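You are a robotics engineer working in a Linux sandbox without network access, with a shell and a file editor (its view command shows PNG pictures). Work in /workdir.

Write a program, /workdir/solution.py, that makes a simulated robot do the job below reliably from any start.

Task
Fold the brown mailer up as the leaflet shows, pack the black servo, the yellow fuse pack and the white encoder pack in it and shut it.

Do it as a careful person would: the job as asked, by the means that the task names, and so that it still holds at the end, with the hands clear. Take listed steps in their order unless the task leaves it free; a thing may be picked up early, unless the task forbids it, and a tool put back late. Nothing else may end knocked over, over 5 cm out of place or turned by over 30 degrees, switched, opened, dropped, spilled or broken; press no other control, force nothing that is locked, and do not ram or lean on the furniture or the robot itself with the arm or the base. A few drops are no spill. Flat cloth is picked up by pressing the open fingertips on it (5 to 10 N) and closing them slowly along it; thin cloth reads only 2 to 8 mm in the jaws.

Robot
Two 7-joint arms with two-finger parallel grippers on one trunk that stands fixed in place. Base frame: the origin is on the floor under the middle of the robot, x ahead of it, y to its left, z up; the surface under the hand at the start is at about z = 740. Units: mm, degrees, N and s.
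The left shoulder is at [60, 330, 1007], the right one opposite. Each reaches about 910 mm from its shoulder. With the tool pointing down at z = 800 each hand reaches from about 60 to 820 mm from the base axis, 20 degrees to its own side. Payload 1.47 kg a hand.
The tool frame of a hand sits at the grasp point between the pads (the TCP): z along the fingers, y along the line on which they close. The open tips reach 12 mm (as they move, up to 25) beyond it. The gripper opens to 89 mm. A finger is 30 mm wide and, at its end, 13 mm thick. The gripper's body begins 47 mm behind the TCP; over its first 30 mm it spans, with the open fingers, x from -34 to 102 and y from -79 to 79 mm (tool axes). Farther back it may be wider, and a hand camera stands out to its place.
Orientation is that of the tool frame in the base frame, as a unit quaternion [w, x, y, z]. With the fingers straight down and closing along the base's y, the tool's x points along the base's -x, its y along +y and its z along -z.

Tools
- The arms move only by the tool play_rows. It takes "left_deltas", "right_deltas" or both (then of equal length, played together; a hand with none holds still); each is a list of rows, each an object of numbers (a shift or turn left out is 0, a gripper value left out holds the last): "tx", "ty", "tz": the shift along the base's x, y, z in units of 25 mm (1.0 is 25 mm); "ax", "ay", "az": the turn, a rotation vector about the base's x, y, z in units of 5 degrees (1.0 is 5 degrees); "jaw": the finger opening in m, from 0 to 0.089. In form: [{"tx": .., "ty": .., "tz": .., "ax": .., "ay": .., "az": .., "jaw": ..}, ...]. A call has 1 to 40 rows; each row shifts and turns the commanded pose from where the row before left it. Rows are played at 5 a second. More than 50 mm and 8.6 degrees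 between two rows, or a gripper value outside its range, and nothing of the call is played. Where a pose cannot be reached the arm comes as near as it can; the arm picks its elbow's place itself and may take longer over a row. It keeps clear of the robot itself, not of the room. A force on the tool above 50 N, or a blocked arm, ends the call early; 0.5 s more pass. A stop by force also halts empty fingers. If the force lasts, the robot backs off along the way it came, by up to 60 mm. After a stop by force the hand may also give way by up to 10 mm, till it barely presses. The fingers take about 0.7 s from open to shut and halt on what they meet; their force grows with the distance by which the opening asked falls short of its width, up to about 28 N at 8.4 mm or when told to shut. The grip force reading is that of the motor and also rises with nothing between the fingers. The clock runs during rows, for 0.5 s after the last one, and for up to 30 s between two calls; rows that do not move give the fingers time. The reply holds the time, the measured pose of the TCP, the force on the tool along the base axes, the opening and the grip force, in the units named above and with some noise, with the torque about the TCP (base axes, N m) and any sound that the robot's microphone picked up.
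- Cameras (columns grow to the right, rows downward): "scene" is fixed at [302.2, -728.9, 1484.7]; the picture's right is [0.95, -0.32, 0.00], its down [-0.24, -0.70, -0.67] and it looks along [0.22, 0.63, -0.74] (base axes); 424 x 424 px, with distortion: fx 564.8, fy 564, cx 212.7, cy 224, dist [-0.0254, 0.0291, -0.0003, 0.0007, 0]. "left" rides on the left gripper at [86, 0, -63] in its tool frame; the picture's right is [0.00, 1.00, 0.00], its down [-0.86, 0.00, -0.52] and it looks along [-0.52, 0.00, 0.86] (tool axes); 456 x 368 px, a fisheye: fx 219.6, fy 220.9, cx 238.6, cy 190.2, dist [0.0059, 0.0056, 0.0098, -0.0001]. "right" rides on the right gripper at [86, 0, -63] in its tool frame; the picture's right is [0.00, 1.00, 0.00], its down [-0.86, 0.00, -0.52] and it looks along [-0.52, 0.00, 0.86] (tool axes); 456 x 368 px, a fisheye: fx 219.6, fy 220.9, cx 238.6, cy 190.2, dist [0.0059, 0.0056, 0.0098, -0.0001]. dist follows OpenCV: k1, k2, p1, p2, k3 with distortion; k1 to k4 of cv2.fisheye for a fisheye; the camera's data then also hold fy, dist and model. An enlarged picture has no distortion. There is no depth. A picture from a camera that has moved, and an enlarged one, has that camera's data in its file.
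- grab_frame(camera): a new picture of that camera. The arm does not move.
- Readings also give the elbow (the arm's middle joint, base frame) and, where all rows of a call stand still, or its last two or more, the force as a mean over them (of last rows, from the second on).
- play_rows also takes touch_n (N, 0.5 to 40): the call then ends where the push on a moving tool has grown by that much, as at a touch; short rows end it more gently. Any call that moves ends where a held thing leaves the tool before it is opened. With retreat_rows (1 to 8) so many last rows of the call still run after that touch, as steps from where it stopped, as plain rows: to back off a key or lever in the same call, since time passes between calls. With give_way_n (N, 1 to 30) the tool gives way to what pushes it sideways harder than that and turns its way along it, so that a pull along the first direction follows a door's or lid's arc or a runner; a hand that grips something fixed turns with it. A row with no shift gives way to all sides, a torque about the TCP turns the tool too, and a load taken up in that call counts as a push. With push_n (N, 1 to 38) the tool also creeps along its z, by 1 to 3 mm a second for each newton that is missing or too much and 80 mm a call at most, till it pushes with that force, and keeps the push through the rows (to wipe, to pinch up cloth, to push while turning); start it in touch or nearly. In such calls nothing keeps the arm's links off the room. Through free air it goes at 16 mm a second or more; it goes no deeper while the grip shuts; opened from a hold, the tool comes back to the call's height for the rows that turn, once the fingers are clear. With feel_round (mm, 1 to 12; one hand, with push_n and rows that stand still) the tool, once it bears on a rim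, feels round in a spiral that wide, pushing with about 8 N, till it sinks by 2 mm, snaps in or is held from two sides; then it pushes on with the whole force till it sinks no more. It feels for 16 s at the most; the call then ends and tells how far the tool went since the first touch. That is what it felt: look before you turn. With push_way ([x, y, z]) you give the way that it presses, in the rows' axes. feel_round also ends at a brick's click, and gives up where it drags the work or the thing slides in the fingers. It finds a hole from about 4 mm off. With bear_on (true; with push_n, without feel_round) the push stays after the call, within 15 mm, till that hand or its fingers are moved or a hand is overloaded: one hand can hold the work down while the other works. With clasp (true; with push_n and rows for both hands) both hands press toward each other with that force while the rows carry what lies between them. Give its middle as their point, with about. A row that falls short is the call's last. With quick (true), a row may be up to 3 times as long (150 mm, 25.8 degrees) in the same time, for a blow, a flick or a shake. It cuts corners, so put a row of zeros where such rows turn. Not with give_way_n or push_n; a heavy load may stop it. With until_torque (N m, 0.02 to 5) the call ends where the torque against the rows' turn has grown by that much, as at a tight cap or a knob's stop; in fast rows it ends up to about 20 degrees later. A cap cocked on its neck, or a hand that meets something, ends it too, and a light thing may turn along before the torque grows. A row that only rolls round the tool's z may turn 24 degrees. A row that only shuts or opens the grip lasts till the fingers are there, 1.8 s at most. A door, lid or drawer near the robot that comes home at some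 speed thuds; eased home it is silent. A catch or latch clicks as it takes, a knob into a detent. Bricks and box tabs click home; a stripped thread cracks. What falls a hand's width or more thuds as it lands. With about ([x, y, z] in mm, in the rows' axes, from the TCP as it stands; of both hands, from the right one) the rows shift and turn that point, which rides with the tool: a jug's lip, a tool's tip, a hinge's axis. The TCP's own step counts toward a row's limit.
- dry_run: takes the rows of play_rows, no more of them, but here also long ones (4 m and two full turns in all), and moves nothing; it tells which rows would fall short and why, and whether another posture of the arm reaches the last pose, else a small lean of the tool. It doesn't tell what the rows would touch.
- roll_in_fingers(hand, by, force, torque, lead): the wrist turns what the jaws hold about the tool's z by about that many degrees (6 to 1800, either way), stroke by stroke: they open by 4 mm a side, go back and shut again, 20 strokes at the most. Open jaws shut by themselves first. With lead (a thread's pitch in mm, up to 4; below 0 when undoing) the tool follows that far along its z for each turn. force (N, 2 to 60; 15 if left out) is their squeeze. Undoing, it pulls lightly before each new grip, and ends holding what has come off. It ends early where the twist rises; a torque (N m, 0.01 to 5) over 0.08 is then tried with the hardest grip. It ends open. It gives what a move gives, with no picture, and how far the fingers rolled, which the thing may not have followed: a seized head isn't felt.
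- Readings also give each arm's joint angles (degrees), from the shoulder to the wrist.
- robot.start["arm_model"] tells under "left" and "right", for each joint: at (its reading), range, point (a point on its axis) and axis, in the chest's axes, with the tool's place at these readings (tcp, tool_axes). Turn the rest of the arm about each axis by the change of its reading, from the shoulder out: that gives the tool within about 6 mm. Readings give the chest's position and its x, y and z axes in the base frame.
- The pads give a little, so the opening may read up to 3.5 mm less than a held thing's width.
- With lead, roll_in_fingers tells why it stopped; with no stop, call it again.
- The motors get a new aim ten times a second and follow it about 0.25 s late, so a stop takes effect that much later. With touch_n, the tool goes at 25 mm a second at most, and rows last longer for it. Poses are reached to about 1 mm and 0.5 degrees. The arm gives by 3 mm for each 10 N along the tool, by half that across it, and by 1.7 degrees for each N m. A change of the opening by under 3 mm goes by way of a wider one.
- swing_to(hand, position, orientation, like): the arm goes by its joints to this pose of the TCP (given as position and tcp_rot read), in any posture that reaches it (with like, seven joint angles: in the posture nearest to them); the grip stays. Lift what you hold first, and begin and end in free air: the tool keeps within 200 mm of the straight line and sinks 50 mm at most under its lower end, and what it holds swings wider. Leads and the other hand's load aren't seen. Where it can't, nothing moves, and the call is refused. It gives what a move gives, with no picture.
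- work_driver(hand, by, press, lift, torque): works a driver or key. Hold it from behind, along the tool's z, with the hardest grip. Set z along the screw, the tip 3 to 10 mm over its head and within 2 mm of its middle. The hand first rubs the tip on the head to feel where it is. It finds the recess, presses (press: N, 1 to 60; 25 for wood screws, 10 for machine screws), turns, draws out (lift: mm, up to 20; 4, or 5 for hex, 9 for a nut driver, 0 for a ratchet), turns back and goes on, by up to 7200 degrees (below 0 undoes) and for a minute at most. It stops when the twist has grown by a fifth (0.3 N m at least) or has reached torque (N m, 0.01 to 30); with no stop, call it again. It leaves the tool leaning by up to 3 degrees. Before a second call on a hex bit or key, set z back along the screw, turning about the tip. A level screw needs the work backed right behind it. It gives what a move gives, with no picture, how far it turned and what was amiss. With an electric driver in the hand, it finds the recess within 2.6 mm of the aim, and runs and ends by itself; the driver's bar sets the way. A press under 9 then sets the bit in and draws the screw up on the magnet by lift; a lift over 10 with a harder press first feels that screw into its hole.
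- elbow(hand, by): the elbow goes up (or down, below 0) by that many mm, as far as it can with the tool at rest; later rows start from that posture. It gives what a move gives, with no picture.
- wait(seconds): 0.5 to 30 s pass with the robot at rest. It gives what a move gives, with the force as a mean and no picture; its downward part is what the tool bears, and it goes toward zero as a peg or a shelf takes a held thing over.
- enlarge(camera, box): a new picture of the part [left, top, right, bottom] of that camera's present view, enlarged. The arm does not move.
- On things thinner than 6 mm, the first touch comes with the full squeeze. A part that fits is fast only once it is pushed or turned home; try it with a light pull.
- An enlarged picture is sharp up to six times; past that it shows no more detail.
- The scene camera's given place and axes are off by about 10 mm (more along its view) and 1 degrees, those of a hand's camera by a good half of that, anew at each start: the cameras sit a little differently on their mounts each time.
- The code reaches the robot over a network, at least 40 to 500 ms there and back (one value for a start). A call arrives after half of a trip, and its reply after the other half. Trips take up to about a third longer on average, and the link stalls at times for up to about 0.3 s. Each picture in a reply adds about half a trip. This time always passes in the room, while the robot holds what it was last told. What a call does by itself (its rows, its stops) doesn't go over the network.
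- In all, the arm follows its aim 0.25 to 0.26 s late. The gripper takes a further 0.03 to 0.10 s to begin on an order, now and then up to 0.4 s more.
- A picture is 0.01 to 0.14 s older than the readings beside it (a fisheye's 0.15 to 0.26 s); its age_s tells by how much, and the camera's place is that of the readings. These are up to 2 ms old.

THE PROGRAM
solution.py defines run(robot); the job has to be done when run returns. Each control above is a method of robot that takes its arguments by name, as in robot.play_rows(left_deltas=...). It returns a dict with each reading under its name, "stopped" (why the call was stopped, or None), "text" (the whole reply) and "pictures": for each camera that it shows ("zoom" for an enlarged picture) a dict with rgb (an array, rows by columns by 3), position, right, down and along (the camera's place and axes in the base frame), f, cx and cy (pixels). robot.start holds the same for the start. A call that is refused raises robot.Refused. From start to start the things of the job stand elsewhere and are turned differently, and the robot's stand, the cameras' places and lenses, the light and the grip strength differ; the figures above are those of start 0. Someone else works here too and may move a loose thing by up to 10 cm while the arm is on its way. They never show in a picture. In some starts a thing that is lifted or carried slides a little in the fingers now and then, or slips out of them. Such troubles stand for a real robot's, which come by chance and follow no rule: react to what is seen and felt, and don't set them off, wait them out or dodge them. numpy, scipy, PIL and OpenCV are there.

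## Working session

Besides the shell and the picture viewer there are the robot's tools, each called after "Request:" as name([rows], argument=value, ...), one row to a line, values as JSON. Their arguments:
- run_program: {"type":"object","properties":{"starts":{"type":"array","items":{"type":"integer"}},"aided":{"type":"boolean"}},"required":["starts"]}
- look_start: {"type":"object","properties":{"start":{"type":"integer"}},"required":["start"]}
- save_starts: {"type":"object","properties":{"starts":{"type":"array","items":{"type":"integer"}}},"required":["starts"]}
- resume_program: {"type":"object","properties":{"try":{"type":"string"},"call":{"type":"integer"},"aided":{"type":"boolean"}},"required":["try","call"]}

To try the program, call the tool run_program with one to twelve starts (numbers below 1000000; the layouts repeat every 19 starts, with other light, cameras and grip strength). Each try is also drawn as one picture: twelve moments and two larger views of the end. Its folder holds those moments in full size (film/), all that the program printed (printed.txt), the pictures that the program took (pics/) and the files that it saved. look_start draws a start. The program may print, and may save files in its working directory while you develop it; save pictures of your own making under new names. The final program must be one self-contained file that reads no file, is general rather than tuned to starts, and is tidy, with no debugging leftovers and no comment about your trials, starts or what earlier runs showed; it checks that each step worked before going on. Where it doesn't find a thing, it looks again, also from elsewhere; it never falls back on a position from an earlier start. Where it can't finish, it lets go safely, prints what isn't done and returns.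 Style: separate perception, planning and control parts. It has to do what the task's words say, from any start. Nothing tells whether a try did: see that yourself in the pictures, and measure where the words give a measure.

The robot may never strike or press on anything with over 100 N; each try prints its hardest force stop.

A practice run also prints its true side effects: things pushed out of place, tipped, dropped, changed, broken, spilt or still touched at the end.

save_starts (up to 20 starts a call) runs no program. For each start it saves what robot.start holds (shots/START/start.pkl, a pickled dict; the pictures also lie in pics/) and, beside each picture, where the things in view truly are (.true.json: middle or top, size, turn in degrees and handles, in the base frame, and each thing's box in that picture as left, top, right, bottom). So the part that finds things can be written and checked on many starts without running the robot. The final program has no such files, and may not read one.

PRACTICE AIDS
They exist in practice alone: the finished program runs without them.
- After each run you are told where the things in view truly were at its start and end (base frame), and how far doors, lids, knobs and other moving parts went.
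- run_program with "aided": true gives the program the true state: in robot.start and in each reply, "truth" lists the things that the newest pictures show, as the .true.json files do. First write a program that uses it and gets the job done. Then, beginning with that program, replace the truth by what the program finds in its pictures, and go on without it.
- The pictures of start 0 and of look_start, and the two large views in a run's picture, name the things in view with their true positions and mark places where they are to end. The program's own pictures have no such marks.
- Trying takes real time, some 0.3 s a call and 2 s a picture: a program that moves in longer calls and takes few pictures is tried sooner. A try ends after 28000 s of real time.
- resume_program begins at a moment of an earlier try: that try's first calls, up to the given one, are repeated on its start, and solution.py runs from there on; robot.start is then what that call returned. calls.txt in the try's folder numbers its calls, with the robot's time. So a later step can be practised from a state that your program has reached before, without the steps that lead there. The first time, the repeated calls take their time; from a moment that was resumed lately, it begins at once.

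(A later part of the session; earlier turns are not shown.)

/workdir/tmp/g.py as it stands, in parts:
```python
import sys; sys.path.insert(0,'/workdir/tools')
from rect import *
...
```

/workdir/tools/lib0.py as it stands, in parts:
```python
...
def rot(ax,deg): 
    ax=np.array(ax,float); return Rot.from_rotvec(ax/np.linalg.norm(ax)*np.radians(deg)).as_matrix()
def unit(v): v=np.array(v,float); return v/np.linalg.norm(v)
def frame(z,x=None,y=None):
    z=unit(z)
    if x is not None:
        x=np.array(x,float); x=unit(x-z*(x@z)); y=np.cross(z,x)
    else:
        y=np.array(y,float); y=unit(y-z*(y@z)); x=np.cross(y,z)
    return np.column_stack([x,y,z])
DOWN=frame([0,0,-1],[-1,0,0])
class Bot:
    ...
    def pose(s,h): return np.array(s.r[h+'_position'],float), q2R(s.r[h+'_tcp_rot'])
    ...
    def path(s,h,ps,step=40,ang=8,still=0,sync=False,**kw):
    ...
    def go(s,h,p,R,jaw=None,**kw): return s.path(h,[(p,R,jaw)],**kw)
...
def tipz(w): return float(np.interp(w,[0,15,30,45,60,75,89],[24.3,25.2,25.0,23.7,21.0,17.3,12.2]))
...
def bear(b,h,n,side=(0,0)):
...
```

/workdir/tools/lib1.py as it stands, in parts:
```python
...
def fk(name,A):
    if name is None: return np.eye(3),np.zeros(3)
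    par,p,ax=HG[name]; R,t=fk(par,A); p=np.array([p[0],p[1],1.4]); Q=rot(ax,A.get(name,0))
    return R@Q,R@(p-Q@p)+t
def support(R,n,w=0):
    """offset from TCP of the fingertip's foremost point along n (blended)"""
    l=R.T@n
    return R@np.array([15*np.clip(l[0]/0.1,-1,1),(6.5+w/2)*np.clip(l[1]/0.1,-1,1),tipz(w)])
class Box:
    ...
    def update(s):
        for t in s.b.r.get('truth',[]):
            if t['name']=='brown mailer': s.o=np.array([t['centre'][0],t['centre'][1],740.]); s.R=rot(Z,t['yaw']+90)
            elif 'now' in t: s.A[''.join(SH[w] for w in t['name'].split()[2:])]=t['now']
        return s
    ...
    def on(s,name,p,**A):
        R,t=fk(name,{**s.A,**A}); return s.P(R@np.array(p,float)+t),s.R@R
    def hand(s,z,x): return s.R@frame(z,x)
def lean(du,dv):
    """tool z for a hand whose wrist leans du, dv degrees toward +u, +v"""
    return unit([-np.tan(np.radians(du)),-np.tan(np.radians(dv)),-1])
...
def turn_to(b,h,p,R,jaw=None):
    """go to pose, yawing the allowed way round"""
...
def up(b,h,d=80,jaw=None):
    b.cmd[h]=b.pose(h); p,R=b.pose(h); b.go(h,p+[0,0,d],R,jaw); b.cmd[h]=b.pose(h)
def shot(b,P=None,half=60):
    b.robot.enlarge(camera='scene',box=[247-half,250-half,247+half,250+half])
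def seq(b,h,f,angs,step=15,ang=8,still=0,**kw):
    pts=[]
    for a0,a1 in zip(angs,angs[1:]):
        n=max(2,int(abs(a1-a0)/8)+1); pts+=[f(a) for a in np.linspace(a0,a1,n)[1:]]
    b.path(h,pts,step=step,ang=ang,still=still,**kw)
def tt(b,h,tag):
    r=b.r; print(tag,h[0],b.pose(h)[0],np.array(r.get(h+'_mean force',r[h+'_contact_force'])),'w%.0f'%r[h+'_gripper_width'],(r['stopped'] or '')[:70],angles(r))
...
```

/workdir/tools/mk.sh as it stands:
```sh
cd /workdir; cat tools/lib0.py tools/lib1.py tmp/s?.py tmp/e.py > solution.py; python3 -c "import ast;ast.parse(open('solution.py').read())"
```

```bash
cd /workdir; python3 -c "import mujoco" 2>&1 | tail -1; python3 -c "import matplotlib; print(matplotlib.__version__)" 2>&1 | tail -1; python3 - <<'E'
import pickle,json,numpy as np
st=pickle.load(open('shots/9/start.pkl','rb'))
print(st.keys())
am=st['arm_model']
print(json.dumps(am['left'])[:1500])
print(json.dumps(am['right'])[:1500])
E
cat runs/029_start9/calls.txt | cut -c1-150 | sed -n '30,40p;70,78p'
```

```text
ModuleNotFoundError: No module named 'matplotlib'
dict_keys(['stopped', 'text', 'clock', 'left_position', 'left_tcp_rot', 'left_contact_force', 'left_wrist_torque', 'left_gripper_width', 'left_grasp_force', 'left_joint angles', 'left_elbow', 'right_position', 'right_tcp_rot', 'right_contact_force', 'right_wrist_torque', 'right_gripper_width', 'right_grasp_force', 'right_joint angles', 'right_elbow', 'chest position', 'chest axes', 'pictures', 'arm_model'])
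{"at": [40.36, -7.3, -11.85, 121.04, -1.64, 66.11, -150.75], "range": [[-175.0, 175.0], [-116.0, 118.0], [-175.0, 175.0], [-3.0, 181.0], [-175.0, 175.0], [-95.0, 178.0], [-175.0, 175.0]], "point": [[60.0, 330.0, 0.0], [60.0, 330.0, 0.0], [31.6, 354.1, 290.6], [77.4, 329.3, 297.2], [379.1, 162.9, 229.3], [379.1, 162.9, 229.3], [445.4, 125.7, 132.3]], "axis": [[0.0, 0.0, -1.0], [0.6475, 0.762, 0.0], [0.0968, -0.0823, -0.9919], [0.4785, 0.8777, -0.0261], [-0.7977, 0.4469, 0.4049], [0.4888, 0.8724, 0.0001], [-0.0001, 0.0, 1.0]], "slides": [false, false, false, false, false, false, false], "tcp": [445.4, 125.7, -17.5], "tool_axes": [[-1.0, 0.0002, -0.0001], [0.0002, 1.0, 0.0], [0.0001, 0.0, -1.0]]}
{"at": [81.55, -27.55, -49.55, 123.54, -21.27, 76.12, -139.23], "range": [[-175.0, 175.0], [-116.0, 118.0], [-175.0, 175.0], [-3.0, 181.0], [-175.0, 175.0], [-95.0, 178.0], [-175.0, 175.0]], "point": [[60.0, -330.0, 0.0], [60.0, -330.0, 0.0], [40.1, -464.0, 259.8], [84.1, -440.0, 275.5], [367.4, -232.9, 263.5], [367.4, -232.9, 263.5], [424.9, -183.3, 166.5]], "axis": [[0.0, 0.0, 1.0], [-0.9892, 0.1469, 0.0], [-0.0679, -0.4575, 0.8866], [-0.5427, 0.7627, 0.3519], [0.7353, 0.6339, -0.2398], [-0.653, 0.7574, -0.0002], [0.0001, -0.0001, -1.0]], "slides": [false, false, false, false, false, false, false], "tcp": [425.0, -183.3, 16.7], "tool_axes": [[-1.0, 0.0001, -0.0001], [0.0001, 1.0, -0.0001], [0.0001, -0.0001, -1.0]]}
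30 58.2 s play_rows
31 62.0 s play_rows
32 62.8 s play_rows
33 63.5 s play_rows
34 67.1 s play_rows
35 68.1 s play_rows
36 70.7 s play_rows
37 72.4 s play_rows
38 73.5 s play_rows
39 75.9 s play_rows
40 77.7 s play_rows
70 162.0 s play_rows
71 165.4 s play_rows
72 168.8 s play_rows
73 172.2 s play_rows
74 175.6 s play_rows
75 177.3 s play_rows
76 177.4 s enlarge
77 179.6 s play_rows
78 187.0 s play_rows
```

View /workdir/runs/029_start9/pics/119_zoom.png

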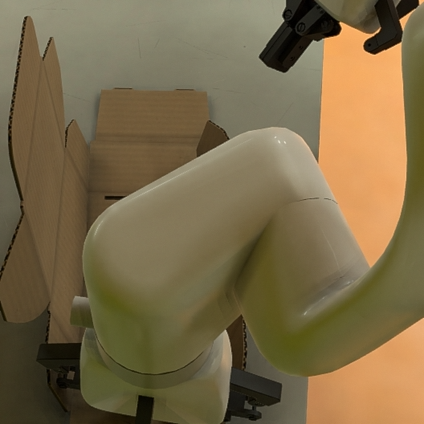

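```bash
cd /workdir; cat > tools/chk.py <<'E'
"""offline clearance and reach checks"""
import sys; sys.path.insert(0,'/workdir/tools')
exec(open('/workdir/tools/lib0.py').read()); exec(open('/workdir/tools/lib1.py').read())
import cv2
from scipy.optimize import least_squares
def mir(P,su=1,sv=1): return [(u*su,v*sv) for u,v in P]
EAR=[(117,85),(115.3,112),(101,137),(62.5,137),(59.3,134),(59.3,85)]
WING=[(122,77),(124,88),(131,99),(142,111),(156,122),(169,130.5),(204,130.5),(222.5,77)]
def rc(u0,u1,v0,v1): return [(u0,v0),(u1,v0),(u1,v1),(u0,v1)]
POLY={None:rc(-56,56,-88,88),'fw':rc(-119,-56,-85,85),'bw':rc(56,119,-85,85),'lid':rc(119,229,-77,77),'tuck':[(229,-72),(266,-72),(280,-66),(286,-52),(286,52),(280,66),(266,72),(229,72)]}
for S,s in (('L',1),('R',-1)):
    POLY.update({S+'fe':mir(EAR,-1,s),S+'be':mir(EAR,1,s),S+'lidg':mir(WING,1,s),S+'ow':mir(rc(-58,58,88,151.5),1,s),S+'wt':mir(rc(-55,55,151.5,158.5),1,s),
      S+'iw':mir([(-54,158.5),(54,158.5),(51,219),(41,219),(41,222.5),(19,222.5),(19,219),(-19,219),(-19,222.5),(-41,222.5),(-41,219),(-51,219)],1,s)})
def samp(P):
    P=np.array(P,float); o=[]
    for a,b in zip(P,np.roll(P,-1,0)):
        n=int(np.linalg.norm(b-a)/2)+1; o+=list(a+(b-a)*np.arange(n)[:,None]/n)
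    lo,hi=P.min(0),P.max(0)
    o+=[(u,v) for u in np.arange(lo[0]+2,hi[0],4) for v in np.arange(lo[1]+2,hi[1],4) if cv2.pointPolygonTest(P.astype(np.float32),(u,v),False)>0]
    o=np.array(o); return np.c_[o,np.full(len(o),1.4)]
PTS={k:samp(p) for k,p in POLY.items()}
def parts(w):
    t=tipz(w); B={}
    for n,s in (('+',1),('-',-1)):
        B['pad'+n]=([-15,s*w/2,t-38],[15,s*(w/2+6.5),t]); B['back'+n]=([-8,s*(w/2+6.5),t-48],[8,s*(w/2+13),t-9])
        B['link'+n]=([-12,s*(w/2+2),t-68],[12,s*(w/2+30),t-50]); B['horn'+n]=([-6,s*50,-88],[6,s*86,-44])
    B['body']=([-20,-50,-78],[28,50,-48]); B['body2']=([-37,-45,-152],[37,45,-78]); B['box']=([-56,-17,-118],[-33,17,-82])
    B['cam']=([72,-15,-98],[102,15,-60]); B['stalk']=([36,-8,-125],[80,8,-95]); B['wrist']=([-42,-42,-290],[42,42,-152])
    return {k:(np.minimum(*v),np.maximum(*v)) for k,v in B.items()}
def sd(P,lo,hi):
    q=np.maximum(lo-P,P-hi); return np.linalg.norm(np.maximum(q,0),axis=1)+np.minimum(q.max(1),0)
def hpts(p,R,w,d=8):
    o={}
    for k,(lo,hi) in parts(w).items():
        g=np.stack(np.meshgrid(*[np.linspace(a,b,int((b-a)/d)+2) for a,b in zip(lo,hi)]),-1).reshape(-1,3)
        g=g[(np.isclose(g,lo)|np.isclose(g,hi)).any(1)]; o[k]=g@R.T+p
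    return o
def clear(p,R,w,A,other=None,T=None):
    """p,R in box frame (z=0 table)"""
    o={}; PB=parts(w)
    for n,P in PTS.items():
        Q,t=fk(n,A); W=P@Q.T+t
        if T is not None: W=W@T[0].T+T[1]
        L=(W-p)@R
        for k,(lo,hi) in PB.items(): o[(k,n or 'base')]=sd(L,lo,hi).min()-1.4
    for k,g in hpts(p,R,w,200).items(): o[(k,'table')]=g[:,2].min()
    if other is not None:
        for k2,g in hpts(*other).items():
            L=(g-p)@R
            for k,(lo,hi) in PB.items(): o[(k,'O.'+k2)]=sd(L,lo,hi).min()
    return o
def report(tag,o,th=8,tho=30):
    s=sorted((d,k) for k,d in o.items() if d<(tho if k[1].startswith('O.') else th))
    print(tag,' '.join('%s/%s:%.0f'%(k[0],k[1],d) for d,k in s[:8]))
AM=pickle.load(open('/workdir/shots/9/start.pkl','rb'))['arm_model']
def armfk(h,q):
    m=AM[h]; R=np.eye(3); t=np.zeros(3); pts=[]
    for i in range(7):
        p=np.array(m['point'][i]); pts.append(R@p+t); Q=rot(m['axis'][i],q[i]-m['at'][i]); t=t+R@(p-Q@p); R=R@Q
    return R@np.array(m['tcp'])+t+[0,0,1007],R@np.array(m['tool_axes']).T,np.array(pts)+[0,0,1007]
def ik(h,p,R,q0=None):
    m=AM[h]; lo,hi=np.array(m['range']).T; q0=np.array(m['at']) if q0 is None else q0; home=np.array(m['at'])
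    def f(q):
        a,Q,pts=armfk(h,q); return np.r_[a-p,Rot.from_matrix(Q@R.T).as_rotvec(degrees=True)*3,0.01*(q-home)[:6],0.03*max(0,1050-pts[3][2])]
    r=least_squares(f,np.clip(q0,lo+1,hi-1),bounds=(lo,hi),max_nfev=60); return np.linalg.norm(r.fun[:6]),r.x
def reach(h,p,R):
    best=None
    for q7 in (-150,-50,50,150):
        q0=np.array(AM[h]['at']); q0[6]=q7; e,q=ik(h,p,R,q0)
        if best is None or e<best[0]-0.2: best=(e,q)
    return best
class FB(Box):
    def __init__(s,**A): s.o=np.zeros(3); s.R=np.eye(3); s.A=A
E
cat > tmp/c1.py <<'E'
exec(open('/workdir/tools/chk.py').read())
import time
t=time.time()
for cx in (325,430,525):
  for nm,h,p,R in [('fpinchL','left',[-56,50,55],frame(lean(0,25),Y)),('fpinchL in','left',[-56,50,55],frame(lean(0,25),-Y)),('fpinchR','right',[-56,-50,55],frame(lean(0,-25),-Y)),('fpinchR in','right',[-56,-50,55],frame(lean(0,-25),Y)),
    ('bearR','right',[70,-140,45],frame(lean(-15,-30),-X)),('bearL','left',[70,140,45],frame(lean(-15,30),-X)),
    ('edge','left',[-115,20,15],frame(lean(-35,10),-X)),('edge20','left',[-115,20,15],frame(lean(-20,20),-X)),('chainR','right',[0,-230,40],frame(lean(0,-30),-X)),('chainR end','right',[0,-60,40],frame(lean(0,10),-X)),
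    ('holdbase','right',[35,0,27],frame(lean(10,-25),X))]:
    e,q=reach(h,np.array(p)+[cx,0,740],R); print(cx,nm,'%.1f'%e,q)
print(time.time()-t)
E
python3 tmp/c1.py
```

```text
325 fpinchL 0.0 [  43.9    9.9  -17.7  148.5 -110.3  -27.  -128.1]
325 fpinchL in 0.0 [  55.    -6.2   -0.   161.    73.3   14.7 -105.2]
325 fpinchR 0.0 [ 119.7  -49.5  -95.9  159.9  -82.1   25.5 -173.9]
325 fpinchR in 0.0 [115.5 -19.5 -73.1 168.1   8.3   0.9 -57.8]
325 bearR 0.0 [ 116.7  -27.2 -103.5  164.4   -3.9   -9.9 -165.4]
325 bearL 0.0 [ 116.4  -28.  -100.   164.3    8.5   -9.9 -175. ]
325 edge 0.0 [ 63.1   5.1  11.1 156.9 -93.2  31.4 -14.9]
325 edge20 0.0 [  80.2   11.7    2.6  169.1   37.6  -28.2 -131.5]
325 chainR 0.0 [  72.5  -35.   -85.7  169.7  -16.    20.1 -175. ]
325 chainR end 0.0 [  83.9   10.1  -35.   141.3   -1.3   38.  -130. ]
325 holdbase 0.0 [  13.9   37.6   19.1  108.3 -153.5  -34.6 -175. ]
430 fpinchL 0.0 [  44.8   25.2  -26.6  126.6 -117.1  -39.2 -122.2]
430 fpinchL in 0.0 [  43.6    5.6   -4.7  146.4   60.4   22.7 -106.5]
430 fpinchR 0.0 [ 79.    7.5 -40.2 145.7  65.4  26.4  70.4]
430 fpinchR in 0.0 [  79.     7.5  -40.2  145.7   65.4   26.4 -109.6]
430 bearR 0.0 [ -47.8   33.8   59.4  144.2  -11.1    0.6 -162.8]
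430 bearL 0.0 [ -46.    32.    60.4  144.4    4.3    0.5 -175. ]
430 edge 0.0 [  50.    11.     4.5  148.4 -108.9   24.4  -18. ]
430 edge20 0.0 [  59.4   14.7   -4.6  162.     8.7  -23.8 -130.2]
430 chainR 0.0 [  97.8  -46.3 -105.2  147.9  -33.3   27.8 -159.9]
430 chainR end 0.0 [  70.2   22.7  -31.7  125.     6.    42.1 -144.8]
430 holdbase 0.0 [  19.1   51.9    8.5   79.7 -153.8  -50.  -175. ]
525 fpinchL 0.0 [  32.7   38.2  -19.1  101.4 -127.5  -46.8 -110.6]
525 fpinchL in 0.0 [  34.3   17.    -4.7  130.1   51.2   29.8 -104.5]
525 fpinchR 0.0 [  48.3   43.6  -40.3  103.7 -112.3  -55.9 -120. ]
525 fpinchR in 0.0 [  62.8   20.7  -34.6  128.7   62.5   37.5 -111.2]
525 bearR 0.0 [ -32.9   38.9   47.9  124.3    2.2   10.4 -175. ]
525 bearL 0.0 [ -32.9   38.9   47.9  124.3    2.2   10.4 -175. ]
525 edge 0.0 [  37.5   18.8    4.3  136.6 -115.3   18.7  -24.1]
525 edge20 0.0 [  38.2   20.5    0.2  149.4  -10.1  -17.2 -127.9]
525 chainR 0.0 [ -59.6   41.8   61.2  129.4  -11.5   30.9 -175. ]
525 chainR end 0.0 [  59.7   35.   -29.9  106.2   11.1   48.7 -154.1]
525 holdbase 0.0 [ 42.8  41.9 -21.   96.3  52.6  54.3 -10.8]
12.913857221603394
```

```bash
cd /workdir; cat >> tools/chk.py <<'E'
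def natural(h,p,R,sw=15):
    """q4,q6,q7 for an elbow-up posture swung out by sw"""
    m=AM[h]; s=1 if h=='left' else -1; S=np.array([60,330*s,1007.]); q=np.array(m['at'],float)
    def f(q):
        a,Q,pts=armfk(h,q); d=unit(pts[4]-S); up=unit(Z-d*d[2]); out=np.cross(up,d)*s; e=pts[3]-S
        return np.r_[a-p,Rot.from_matrix(Q@R.T).as_rotvec(degrees=True)*3,np.degrees(np.arctan2(e@out,e@up))-sw,0.02*q[4]]
    best=None
    for q7 in (-120,0,120):
        q0=q.copy(); q0[6]=q7; r=least_squares(f,q0,max_nfev=40); x=(r.x+180)%360-180; x[3]=r.x[3]
        c=r.cost+1e-3*abs(x[4])
        if best is None or c<best[0]: best=(c,x,np.linalg.norm(r.fun[:6]))
        if best[2]<0.5 and abs(best[1][4])<90: break
    return best[1],best[2]
def cam(deg,s=1):
    """camera heading: 0 toward robot, + toward the box's middle"""
    return np.array([-np.cos(np.radians(deg)),-s*np.sin(np.radians(deg)),0])
E
cat > tmp/c1.py <<'E'
exec(open('/workdir/tools/chk.py').read())
s=1;S='L';h='left'
A=dict(fw=88,bw=81,lid=11); B=FB(**A)
Rh=frame(lean(0,-25),-Y); ph=np.array([-56,-55,28])-Rh[:,2]*24
print('holder',natural('right',ph+[500,0,740],Rh)); report('holder',clear(ph,Rh,3,A))
def g(a):
    k=[0,70,170]; R=frame(lean(np.interp(a,k,[-22,-20,-12]),np.interp(a,k,[30,25,15])),cam(np.interp(a,k,[90,55,35])))
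    p,Q=B.on(S+'be',[56+24,s*(85+40),0],**{S+'be':a}); return p-support(R,Q[:,2]),R
for a in (-20,0,20,45,70,90,110,130,150,170):
    p,R=g(a); report('be %d %s'%(a,p),clear(p,R,0,{**A,S+'be':max(a,0)},(ph,Rh,3)))
    if a in (0,90,170): print('    ',natural(h,p+[500,0,740],R))
A['Lbe']=92
def g(a):
    k=[0,90,170]; R=frame(lean(np.interp(a,k,[-10,0,8]),np.interp(a,k,[15,15,12])),cam(np.interp(a,k,[90,60,40])))
    p,Q=B.on(S+'fe',[-56-24,s*(85+40),0],**{S+'fe':a}); return p-support(R,Q[:,2]),R
for a in (-20,0,20,45,70,90,110,130,150,170):
    p,R=g(a); report('fe %d %s'%(a,p),clear(p,R,0,{**A,S+'fe':max(a,0)},(ph,Rh,3)))
    if a in (0,90,170): print('    ',natural(h,p+[500,0,740],R))
E
python3 tmp/c1.py
```

```text
holder (array([ 159.8,  -20. , -130.8,  139.1,   24.7,   17.8,   92.8]), np.float64(0.011158095242643763))
holder pad+/fw:-2 pad+/Rfe:-0 pad-/fw:1 pad-/Rfe:2 link+/fw:3 link+/Rfe:4 back+/fw:4 link-/fw:5
be -20 [ 70.6 123.9  49.9] body/Llidg:-6 pad+/Lbe:-5 back+/Lbe:-4 body2/Llidg:-3 pad-/Lbe:0
be 0 [ 61.8 149.7  40.6] pad+/Lbe:-4 pad-/Lbe:-4 back+/Lbe:-1 back-/Lbe:5
     (array([ 165.5,  -26.6, -144.6,  128.1,   73.6,    7.4, -153.2]), np.float64(0.05450274514045575))
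be 20 [ 50.3 146.2  44.8] pad+/Lbe:-4 pad-/Lbe:-1 back+/Lbe:-1 body/Llidg:5 back-/Lbe:8
be 45 [ 37.6 135.1  49.4] horn-/Llidg:-1 pad+/Lbe:-0 pad-/Lbe:2 body/Llidg:4 back+/Lbe:5
be 70 [ 20.3 124.5  46.7] horn-/Llidg:-5 pad-/Lbe:1 pad+/Lbe:2 back-/Lbe:7
be 90 [ 18.6 110.2  48.3] horn-/Llidg:-4 horn-/lid:-1 pad-/Lbe:1 pad+/Lbe:4 back-/Lbe:5
     (array([ 163.9,  -22.9, -137.9,  139.2,   29. ,   -1.5, -139.3]), np.float64(0.07242345497078702))
be 110 [21.8 95.7 49.2] horn-/lid:-5 pad-/Lbe:1 horn-/Llidg:1 back-/Lbe:3 pad+/Lbe:5 body2/Llidg:6 body/Llidg:7
be 130 [23.1 76.6 49.5] horn-/lid:-5 back-/Lbe:-0 pad-/Lbe:0 body2/Llidg:3 pad+/Lbe:5 body/lid:6 body/Llidg:7 box/Llidg:8
be 150 [17.8 53.3 48.8] horn-/lid:0 pad-/Lbe:1 back-/Lbe:2 pad+/Lbe:5 body2/lid:7
be 170 [30.9 48.4 47. ] horn-/lid:-7 body2/lid:-5 box/Llidg:-5 body/lid:-1 body2/tuck:-1 pad-/Lbe:1 pad+/Lbe:4 back-/Lbe:5
     (array([ 174.1,  -28.1, -146.7,  125.8,  -23.7,   14.5, -100.6]), np.float64(0.012579577731041675))
fe -20 [-83.  113.8  50.6] 
fe 0 [-69.  126.   48.7] back-/Lfe:-4 pad-/Lfe:-0 pad+/Lfe:6
     (array([ 136. ,  -16.8, -116.4,  150.6,  -25.1,    8.6,  -50.1]), np.float64(0.01974396319860976))
fe 20 [-51.7 144.4  44.5] back-/Lfe:-3 pad-/Lfe:0 pad+/Lfe:6
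fe 45 [-33.5 136.2  45.4] back-/Lfe:0 pad-/Lfe:1 pad+/Lfe:6
fe 70 [-20.3 122.1  45.9] pad-/Lfe:1 back-/Lfe:3 pad+/Lfe:5 horn-/Llidg:5
fe 90 [-14.7 108.3  46.1] horn-/Llidg:-0 pad-/Lfe:1 pad+/Lfe:3 horn-/lid:3 back-/Lfe:5
     (array([ 160.4,  -22.5, -137.5,  132.2,   -2.1,   25.6,  -99.1]), np.float64(0.0006638465857139206))
fe 110 [-14.6  94.1  46.2] horn-/lid:1 pad-/Lfe:1 pad+/Lfe:2 horn-/Llidg:4 back-/Lfe:7
fe 130 [-13.9  76.9  46.8] pad+/Lfe:0 pad-/Lfe:0 horn-/lid:1 pad-/Lbe:7
fe 150 [-18.   61.9  46.9] pad+/Lfe:1 pad-/Lfe:2 horn-/lid:6 back+/Lfe:7
fe 170 [-29.7  55.1  46.2] pad+/Lfe:1 pad-/Lfe:3 back+/Lfe:5 link+/fw:7 pad+/fw:7
     (array([ 174.3,  -26.2, -144.2,  122.3,   -1.3,   37.5, -112.1]), np.float64(0.0002758527193202097))
```

```bash
cd /workdir; cat > tmp/s2.py <<'E'
def cam(deg,s=1):
    return np.array([-np.cos(np.radians(deg)),-s*np.sin(np.radians(deg)),0])
def ip(a,k,v): return float(np.interp(a,k,v))
def tiltfix(b,B):
    B.update(); tilt=[t for t in b.r['truth'] if t['name']=='brown mailer'][0]['tilt']
    B.o=B.o-B.R@X*56*(1-np.cos(np.radians(tilt))); return tilt
def look(b,B,*cams):
    for c in cams: b.robot.grab_frame(camera=c)
    b.r=b.robot.wait(seconds=0.5); B.update()
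def stage2(b,B):
    tilt=tiltfix(b,B); b.cmd['left']=b.pose('left'); b.cmd['right']=b.pose('right')
    b.go('left',B.P([-170,0,60]),B.hand(lean(-30,10),-X),40)
    R=B.hand(lean(15,0),X); off=support(R,-Z,50)*[1,0,1]
    b.go('right',B.P([35,0,70])-off,R,50); b.go('right',B.P([34,0,6])-off,R); b.go('right',B.P([34,0,-4])-off,R,step=3,touch_n=3); bear(b,'right',17); B.update(); tt(b,'right','down')
    def f(a):
        R=B.hand(lean(np.interp(a,[0,60,120],[-30,-30,-45]),0),-X); p,Q=B.on('fw',[-119 if a<58 else -107,0,0],fw=a)
        return p+(R[:,2]*13 if a<58 else 0)-support(R,Q[:,2] if a>58 else B.R@X,0),R
    p,R=f(0); b.go('left',p+[-25,0,30],R,40); b.go('left',p+[-25,0,-3],R); b.go('left',p+[-3,0,-3],R)
    for k in range(3):
        seq(b,'left',f,[0 if k==0 else 68,146],step=15,still=3); tt(b,'left',146)
        seq(b,'left',f,[146,68],step=15,still=3)
    p,R=f(68); b.go('left',p+[-20,0,80],R); tt(b,'left','rel')
    up(b,'right',90)
def flaphold(b,B,h):
    s=1 if h=='left' else -1
    R=B.hand(lean(0,20*s),Y*s); off=support(R,-Z,70)*[0,1,1]; P=B.P([0,200*s,3])
    turn_to(b,h,P+[0,0,130]-off,R,70); b.go(h,P+[0,0,8]-off,R); b.go(h,P-[0,0,8]-off,R,step=3,touch_n=3); bear(b,h,16); B.update(); tt(b,h,'flaphold')
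def stage3(b,B):
    b.go('right',B.P([100,-230,200]),b.pose('right')[1],0)
    b.go('left',B.P([-100,200,170]),DOWN); look(b,B,'right')
    if tiltfix(b,B)>3: print('TILTED')
    flaphold(b,B,'left')
    def g(a):
        R=B.hand(lean(0,-45),-Y); p,Q=B.on('bw',[56+200,-50,0],bw=a); n=Q[:,2]
        if a<90: # side edge on the finger
            e=Q[:,0]; d=R[:,2]; m=unit(np.cross(e,d)); m*=np.sign(m@n)
            return B.on('bw',[56+200,-72,0],bw=a)[0]+d*30-support(R,m),R
        return p-support(R,n),R
    a0=24
    p,R=g(a0-6); turn_to(b,'right',p-R[:,2]*60,R,0); b.go('right',p,R)
    seq(b,'right',g,[a0-6,90],step=25,still=3); tt(b,'right',90)
    for k in range(3):
        seq(b,'right',g,[90 if k==0 else 65,146],step=45,still=3); tt(b,'right',146)
        seq(b,'right',g,[146,65],step=45,still=3)
    p,R=g(65); b.go('right',p-R[:,2]*70,R); tt(b,'right','rel')
    up(b,'left',110)
E
cat > tmp/s3.py <<'E'
def side(h): return (1,'L') if h=='left' else (-1,'R')
def fwpose(B,h,a):
    s,S=side(h); p,Q=B.on('fw',[-56-27,s*45,1.4],fw=a)
    R=Q@frame([1,-s*np.tan(np.radians(22)),0],[0,s,0]); return p-R[:,2]*24.3,R
def fwhold(b,B,h):
    p,R=fwpose(B,h,B.A['fw']); turn_to(b,h,p-R[:,2]*75,R,40); b.go(h,p,R,step=15)
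    b.path(h,[(p,R,0)],still=2); p,R=fwpose(B,h,88); b.go(h,p-[0,0,1],R,ang=3,still=3); tt(b,h,'fwhold'); B.update()
def bepose(B,h,a):
    s,S=side(h); k=[0,70,165]
    R=B.hand(lean(ip(a,k,[-22,-24,-20]),s*ip(a,k,[32,25,15])),cam(ip(a,k,[90,50,35]),s))
    p,Q=B.on(S+'be',[56+24,s*(85+40),0],**{S+'be':a}); return p-support(R,Q[:,2]),R
def fepose(B,h,a):
    s,S=side(h); k=[0,90,165]
    R=B.hand(lean(ip(a,k,[-12,-8,0]),s*ip(a,k,[15,15,15])),cam(ip(a,k,[90,50,35]),s))
    p,Q=B.on(S+'fe',[-56-24,s*(85+40),0],**{S+'fe':a}); return p-support(R,Q[:,2]),R
def ears(b,B,h):
    s,S=side(h)
    p,R=bepose(B,h,0); p=p+B.R@X*14; out=B.R@np.array([0,s*55,45])
    turn_to(b,h,p+out+B.R@np.array([0,s*30,60]),R,0); look(b,B,h); b.go(h,p+out,R); b.go(h,p,R,step=15); tt(b,h,'be0')
    f=lambda a:bepose(B,h,a)
    for k in range(2):
        seq(b,h,f,[0 if k==0 else 70,168],step=12,still=3); tt(b,h,'be')
        seq(b,h,f,[168,70],step=15,still=3); tt(b,h,'rel')
    f=lambda a:fepose(B,h,a)
    p,R=f(0); p=p-B.R@X*14; b.path(h,[(bepose(B,h,70)[0]+B.R@np.array([-15,s*25,60]),R),(p+[0,0,60],R),(p,R)],step=25)
    for k in range(2):
        seq(b,h,f,[0 if k==0 else 70,165],step=12,still=3); tt(b,h,'fe')
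        seq(b,h,f,[165,70],step=15,still=3); tt(b,h,'rel')
    b.go(h,f(70)[0]+B.R@np.array([0,s*40,70]),R)
def release(b,h,d=80):
    p,R=b.pose(h); b.cmd[h]=(p,R); b.path(h,[(p,R,35)],still=1); b.go(h,p-R[:,2]*d,R)
E
cat > tmp/e.py <<'E'
def run(robot):
    b=Bot(robot); B=Box(b)
    stage2(b,B); stage3(b,B); look(b,B,'left','right')
    fwhold(b,B,'left'); ears(b,B,'right'); shot(b,half=75)
    release(b,'left'); b.go('left',B.P([-60,200,170]),b.cmd['left'][1]); look(b,B,'left')
    fwhold(b,B,'right'); ears(b,B,'left'); shot(b,half=75)
E
cat > tmp/c1.py <<'E'
exec(open('/workdir/tools/chk.py').read())
for f in ('s2','s3'): exec(open('/workdir/tmp/%s.py'%f).read())
h='left'; A=dict(fw=88,bw=77,lid=8,Rfe=90,Rbe=90); B=FB(**A)
ph,Rh=fwpose(B,'right',88); report('holder',clear(ph,Rh,3,A))
for a in (0,20,45,70,90,110,130,150,168):
    p,R=bepose(B,h,a); report('be %d %s'%(a,p),clear(p,R,0,{**A,'Lbe':max(a,0)},(ph,Rh,3)),5,40)
p,R=bepose(B,h,0)
for f in (0,.3,.6,1): report('in',clear(p+X*14+f*np.array([0,55,45]),R,0,A))
A['Lbe']=90
for a in (0,45,90,130,165):
    p,R=fepose(B,h,a); report('fe %d %s'%(a,p),clear(p,R,0,{**A,'Lfe':max(a,0)},(ph,Rh,3)),5,40)
E
python3 tmp/c1.py; sh tools/mk.sh
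```

```text
holder pad+/fw:0 pad-/fw:0 link+/fw:5 link-/fw:5 back+/fw:7 back-/fw:7
be 0 [ 63.7 150.2  39.4] pad+/Lbe:-5 pad-/Lbe:-4 back+/Lbe:-0 back-/Lbe:4
be 20 [ 52.2 146.3  45.1] pad+/Lbe:-4 pad-/Lbe:-3 back+/Lbe:-1
be 45 [ 39.1 134.7  51.5] horn-/Llidg:-7 pad+/Lbe:-1 pad-/Lbe:-0 back+/Lbe:5
be 70 [ 22.  124.2  49.3] pad-/Lbe:0 pad+/Lbe:3
be 90 [ 19.8 109.9  51.1] pad-/Lbe:1 pad+/Lbe:4 back-/Lbe:5
be 110 [22.4 95.3 51.8] pad-/Lbe:1 back-/Lbe:3
be 130 [25.3 78.4 51.1] pad-/Lbe:0 back-/Lbe:1
be 150 [17.5 52.7 47.3] pad-/Lbe:1 back-/Lbe:3 pad+/Lbe:5 cam/O.box:40
be 168 [28.7 47.8 44.7] pad-/Lbe:1 pad+/Lbe:4 cam/O.box:37
in pad+/Lbe:1 back+/Lbe:3 pad-/Lbe:7
in 
in 
in 
fe 0 [-69.8 124.8  48.6] back-/Lfe:-4 pad-/Lfe:-0
fe 45 [-33.9 136.3  45.2] back-/Lfe:-0 pad-/Lfe:1
fe 90 [-15.  107.8  46.7] pad-/Lfe:1 back-/Lfe:4 pad+/Lfe:4
fe 130 [-19.7  81.   46.5] pad-/Lfe:0 pad+/Lfe:1
fe 165 [-29.1  55.9  48.5] pad+/Lfe:1 pad-/Lfe:2 link+/fw:4
```

```bash
cd /workdir; python3 - <<'E'
s=open('tmp/s3.py').read()
s=s.replace("""k=[0,70,165]
    R=B.hand(lean(ip(a,k,[-22,-24,-20]),s*ip(a,k,[32,25,15])),cam(ip(a,k,[90,50,35]),s))""","""k=[0,45,90,165]
    R=B.hand(lean(ip(a,k,[-22,-32,-27,-20]),s*ip(a,k,[35,35,25,15])),cam(ip(a,k,[90,75,50,35]),s))""")
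open('tmp/s3.py','w').write(s)
E
sed -i 's/for a in (0,20,45,70,90,110,130,150,168)/for a in (0,20,30,40,50,60,70,90,130,168)/' tmp/c1.py; python3 tmp/c1.py | head -12; sh tools/mk.sh
```

```text
holder pad+/fw:0 pad-/fw:0 link+/fw:5 link-/fw:5 back+/fw:7 back-/fw:7
be 0 [ 64.2 150.8  38.2] pad+/Lbe:-5 pad-/Lbe:-3 back+/Lbe:-1
be 20 [ 50.9 147.9  43. ] pad+/Lbe:-4 pad-/Lbe:-2 back+/Lbe:-1
be 30 [ 44.5 144.7  45.2] pad+/Lbe:-3 pad-/Lbe:-1 back+/Lbe:1
be 40 [ 38.4 140.4  47.3] pad+/Lbe:-2 pad-/Lbe:-0 back+/Lbe:3
be 50 [ 33.6 134.8  49.5] pad+/Lbe:-0 horn-/Llidg:0 pad-/Lbe:1
be 60 [ 26.  129.8  48.4] pad+/Lbe:-0 pad-/Lbe:0 horn-/Llidg:4
be 70 [ 18.6 125.4  46.1] pad-/Lbe:1 pad+/Lbe:2
be 90 [ 17.9 110.5  49.8] pad-/Lbe:1 pad+/Lbe:4
be 130 [27.4 81.5 50.8] pad-/Lbe:0 back-/Lbe:1
be 168 [28.7 47.8 44.7] pad-/Lbe:1 pad+/Lbe:4 cam/O.box:37
in pad+/Lbe:2 back+/Lbe:3 pad-/Lbe:8
```

Request:
resume_program(try="025_start9", call=34, aided=true)

```text
start 9: the program ran to its end; ended at 276 s after 87 calls; force stops 1, the hardest at 50 N; side effects: mailer front is still touched; picture: runs/030_start9/film.png
truly, at the start (base frame, mm): brown mailer middle [539.0, -54.0, 741.0], turned -90.0 degrees; black servo middle [510.0, 264.0, 750.0], turned 41.0 degrees; brown mailer inside top [543.0, -54.0, 743.0], turned -90.0 degrees; yellow fuse pack middle [620.0, 228.0, 748.0], turned 67.0 degrees; white encoder pack middle [613.0, -462.0, 749.0], turned -114.0 degrees; brown mailer left front ear middle [452.0, 56.0, 741.0], turned to -0.0 degrees (shut 90.0, open 0.0); brown mailer left inner wall middle [538.0, 135.0, 741.0], turned to 0.0 degrees (shut 90.0, open 0.0); brown mailer left wall top middle [538.0, 101.0, 741.0], turned to 0.0 degrees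 (shut 90.0, open 0.0); brown mailer left outer wall middle [538.0, 66.0, 741.0], turned to -0.0 degrees (shut 90.0, open 0.0); brown mailer right front ear middle [453.0, -164.0, 741.0], turned to -0.0 degrees (shut 90.0, open 0.0); brown mailer right outer wall middle [539.0, -174.0, 741.0], turned to -0.0 degrees (shut 90.0, open 0.0); brown mailer right wall top middle [539.0, -209.0, 741.0], turned to 0.0 degrees (shut 90.0, open 0.0); brown mailer front wall middle [451.0, -54.0, 741.0], turned to 0.0 degrees (shut 90.0, open 0.0); brown mailer right inner wall middle [540.0, -243.0, 741.0], turned to 0.0 degrees (shut 90.0, open 0.0); brown mailer left back ear middle [625.0, 57.0, 741.0], turned to 0.0 degrees (shut 90.0, open 0.0); brown mailer right back ear middle [626.0, -163.0, 741.0], turned to 0.0 degrees (shut 90.0, open 0.0)
truly, at the end (base frame, mm): brown mailer middle [482.0, -24.0, 742.0], turned -93.0 degrees; black servo middle [510.0, 264.0, 750.0], turned 41.0 degrees; brown mailer inside top [486.0, -24.0, 743.0], turned -93.0 degrees; yellow fuse pack middle [620.0, 228.0, 748.0], turned 67.0 degrees; white encoder pack middle [613.0, -462.0, 749.0], turned -114.0 degrees; brown mailer right front ear middle [445.0, -108.0, 773.0], turned to 88.9 degrees (shut 90.0, open 0.0); brown mailer front wall middle [424.0, -21.0, 773.0], turned to 87.8 degrees (shut 90.0, open 0.0); brown mailer right outer wall middle [476.0, -144.0, 742.0], turned to 0.3 degrees (shut 90.0, open 0.0); brown mailer right back ear middle [527.0, -111.0, 780.0], turned to 89.4 degrees (shut 90.0, open 0.0); brown mailer left front ear middle [453.0, 62.0, 773.0], turned to 90.2 degrees (shut 90.0, open 0.0); brown mailer left wall top middle [489.0, 131.0, 742.0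], turned to -0.2 degrees (shut 90.0, open 0.0); brown mailer left inner wall middle [490.0, 165.0, 742.0], turned to 0.2 degrees (shut 90.0, open 0.0); brown mailer left outer wall middle [487.0, 96.0, 742.0], turned to 0.2 degrees (shut 90.0, open 0.0); brown mailer right wall top middle [474.0, -178.0, 742.0], turned to -0.1 degrees (shut 90.0, open 0.0); brown mailer left back ear middle [535.0, 57.0, 780.0], turned to 93.1 degrees (shut 90.0, open 0.0); brown mailer left lid wing middle [594.0, 71.0, 848.0], turned to 0.1 degrees (shut 90.0, open 0.0)
truly, parts that move: brown mailer left front ear turns from 90 (shut) to 0 (open) degrees: -0 at the start, -5.8 to 163.4 on the way, 90.2 at the end; brown mailer left inner wall turns from 90 (shut) to 0 (open) degrees: 0 at the start, 0 to 2.6 on the way, 0.2 at the end; brown mailer left wall top turns from 90 (shut) to 0 (open) degrees: 0 at the start, -0.3 to 4.5 on the way, -0.2 at the end; brown mailer left outer wall turns from 90 (shut) to 0 (open) degrees: -0 at the start, -0 to 2.4 on the way, 0.2 at the end; brown mailer right front ear turns from 90 (shut) to 0 (open) degrees: -0 at the start, -5.8 to 161.4 on the way, 88.9 at the end; brown mailer right outer wall turns from 90 (shut) to 0 (open) degrees: -0 at the start, -0 to 1.1 on the way, 0.3 at the end; brown mailer right wall top turns from 90 (shut) to 0 (open) degrees: 0 at the start, -0.1 to 0 on the way, -0.1 at the end; brown mailer front wall turns from 90 (shut) to 0 (open) degrees: 0 at the start, 0 to 136.9 on the way, 87.8 at the end
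w=3 Low=2 Lwt=4 lid=23 Rfe=-1
146 r [383.7 -81.3 883. ] [0.  0.2 0.3] w0  M479,-25,742/-93.0/0 fw=75 Lbe=-1 Lfe=-1 lid=14 Rfe=-1
146 r [383.3 -81.9 883. ] [0.3 0.3 0.5] w0  M479,-25,742/-93.0/0 fw=75 Lbe=-1 Lfe=-1 lid=14 Rfe=-1
rel r [ 634.3 -156.4  957.1] [-0.2 -0.4 -0.6] w0  M479,-25,742/-93.0/0 bw=73 fw=75 Lbe=-1 Lfe=-1 lid=8
   (held thing left) left stopped in row 3 (left
fwhold l [424.8  31.9 791. ] [-0.5  0.   2.9] w3  M480,-25,742/-93.0/0 bw=70 fw=88 Lbe=-1 Lfe=-1 lid=8 Rfe=-1
be0 r [ 554.9 -181.8  777.9] [-0.7 -0.4  0.2] w0  M480,-25,742/-93.0/0 bw=70 fw=88 Lbe=-1 Lfe=-1
be r [511.1 -75.7 786.4] [-0.5 -0.1  0. ] w0  M481,-24,742/-93.0/0 bw=58 fw=88 Lfe=-1 lid=8 Rbe=162 Rfe=-1
rel r [ 498.1 -152.   790.8] [-0.1 -0.1  0.1] w0  M480,-24,742/-93.0/0 bw=58 fw=88 Lfe=-1 Rbe=85 Rfe=-1
be r [510.8 -75.7 785.7] [-0.3  0.2  0.3] w0  M481,-24,742/-93.0/0 bw=57 fw=88 Lfe=-1 lid=8 Rbe=161 Rfe=-1
rel r [ 498.8 -152.6  790.9] [ 0.2  0.1 -0.1] w0  M480,-25,742/-93.0/0 bw=57 fw=88 Lfe=-1 Rbe=90 Rfe=-1
fe r [450.4 -80.1 789.9] [ 0.7  0.2 -0.1] w0  M480,-24,742/-93.0/0 bw=57 fw=88 Lbe=-1 Lfe=-1 Rbe=89 Rfe=160
rel r [ 454.3 -146.6  786.8] [ 0.  -0.2  0.1] w0  M480,-24,742/-93.0/0 bw=57 fw=88 Lbe=-1 Lfe=-1 Rbe=89 Rfe=84
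fe r [449.7 -80.1 790.1] [ 0.4 -0.4 -0.2] w0  M480,-25,742/-93.0/0 bw=57 fw=88 Lbe=-1 Lfe=-1 Rbe=89 Rfe=161
rel r [ 454.8 -146.2  787.7] [ 0.1  0.  -0.1] w0  M480,-25,742/-93.0/0 bw=57 fw=88 Lbe=-1 Lfe=-1 Rbe=89 Rfe=89
fwhold r [420.9 -77.4 790.6] [0.2 0.1 0.4] w3  M482,-24,742/-93.0/0 bw=58 fw=88 Lfe=-1 Rbe=89 Rfe=89
be0 l [574.3 123.7 774. ] [ 0.3  0.4 -0.4] w0  M482,-24,742/-93.0/0 bw=60 fw=88 Lbe=3 Rbe=89 Rfe=89
be l [519.9  21.9 783.7] [-0.5  0.3  0.2] w0  M482,-24,742/-93.0/0 bw=59 fw=88 Lbe=167 Lfe=-1 lid=7 Rbe=89 Rfe=89
rel l [517.7 100.  793.3] [0.1 0.1 0.2] w0  M482,-24,742/-93.0/0 fw=88 Lbe=88 Lfe=-1 Rbe=89 Rfe=89
be l [520.6  21.6 784. ] [-0.6  0.2 -0. ] w0  M482,-24,742/-93.0/0 bw=58 fw=88 Lbe=168 Lfe=-1 lid=7 Rbe=89 Rfe=89
rel l [517.3  99.9 793.1] [-0.2  0.2 -0.1] w0  M482,-24,742/-93.0/0 fw=88 Lbe=93 Lfe=-1 Rbe=89 Rfe=89
fe l [455.9  33.4 787.6] [ 1.1 -0.   0.5] w0  M481,-23,741/-92.0/0 bw=60 fw=88 Lbe=93 Lfe=163 Rbe=89 Rfe=89
rel l [467.6  98.9 785.6] [-0.2 -0.2 -0.3] w0  M482,-24,742/-93.0/0 bw=60 fw=88 Lbe=93 Lfe=86 Rbe=89 Rfe=89
fe l [456.4  33.5 788.1] [0.8 0.6 0.1] w0  M481,-24,742/-92.0/0 bw=60 fw=88 Lbe=93 Lfe=163 Rbe=89 Rfe=89
rel l [467.8  99.3 785.4] [-0.2  0.1 -0.1] w0  M482,-24,742/-93.0/0 fw=88 Lbe=93 Lfe=90 Rbe=89 Rfe=89
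```

```bash
cd /workdir; head -12 runs/030_start9/printed.txt | cut -c1-300; tail -3 runs/030_start9/calls.txt
```

```text
down r [498.3 -25.4 768.1] [-0.7 -0.3 16.4] w51  M473,-24,741/-91.0/0 bw=26 fw=1
!! left off 0 ['stopped in row 19 (left hand): the arm was blocked (arm near the other arm); the commanded pose is now the measured one']
146 l [429.8 -23.6 796.3] [-1.1  0.1  1.4] w39 stopped in row 19 (left hand): the arm was blocked (arm near the other M475,-24,741/-91.0/0 bw=26 fw=130
   (held thing left) left stopped in row 12 (rig
!! left off 0 ['stopped in row 12 (right hand): the held thing left the tool; the commanded pose is now the measured one']
146 l [448.3 -24.6 800.4] [-8.4 -0.8  4.5] w40 stopped in row 12 (right hand): the held thing left the tool; the comm M480,-24,741/-91.0/0 bw=26 fw=137 Lfe=-6 Low=1 Rfe=-6
!! left off 0 ['stopped in row 11 (right hand): the force on the tool passed its limit at 50 N (the readings are from after the stop); the commanded pose is now the measured one']
146 l [445.6 -23.8 797.9] [-0.3 -0.7  2. ] w40 stopped in row 11 (right hand): the force on the tool passed its limit M485,-24,741/-91.0/0 bw=26 fw=133 Lfe=-1 Rfe=-1
rel l [349.9 -22.4 880.8] [-0.6 -0.9 -0.1] w40  M486,-25,741/-91.0/0 bw=26 fw=76 Lfe=-1 Rfe=-1
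flaphold l [490.2 167.8 764.8] [-1.4  0.6 16.2] w71  M486,-25,742/-91.0/0 bw=26 fw=76 Lfe=-1
90 r [550.7 -95.3 959.4] [ 0.7  0.2 -0.1] w0  M486,-24,753/-91.0/5 bw=86 Lfe=-1 Liw=2 Low=2 Lwt=2 lid=8
146 r [383.9 -82.7 882.7] [ 1.4 -3.8  1.5] w0  M479,-23,764/-93.0/9 fw=75 Lbe=-4 Lfe=-1 Liw=3 Low=2 Lwt=4 lid=23 Rfe=-1
119 274.0 s play_rows
120 275.4 s play_rows
121 275.5 s enlarge
```

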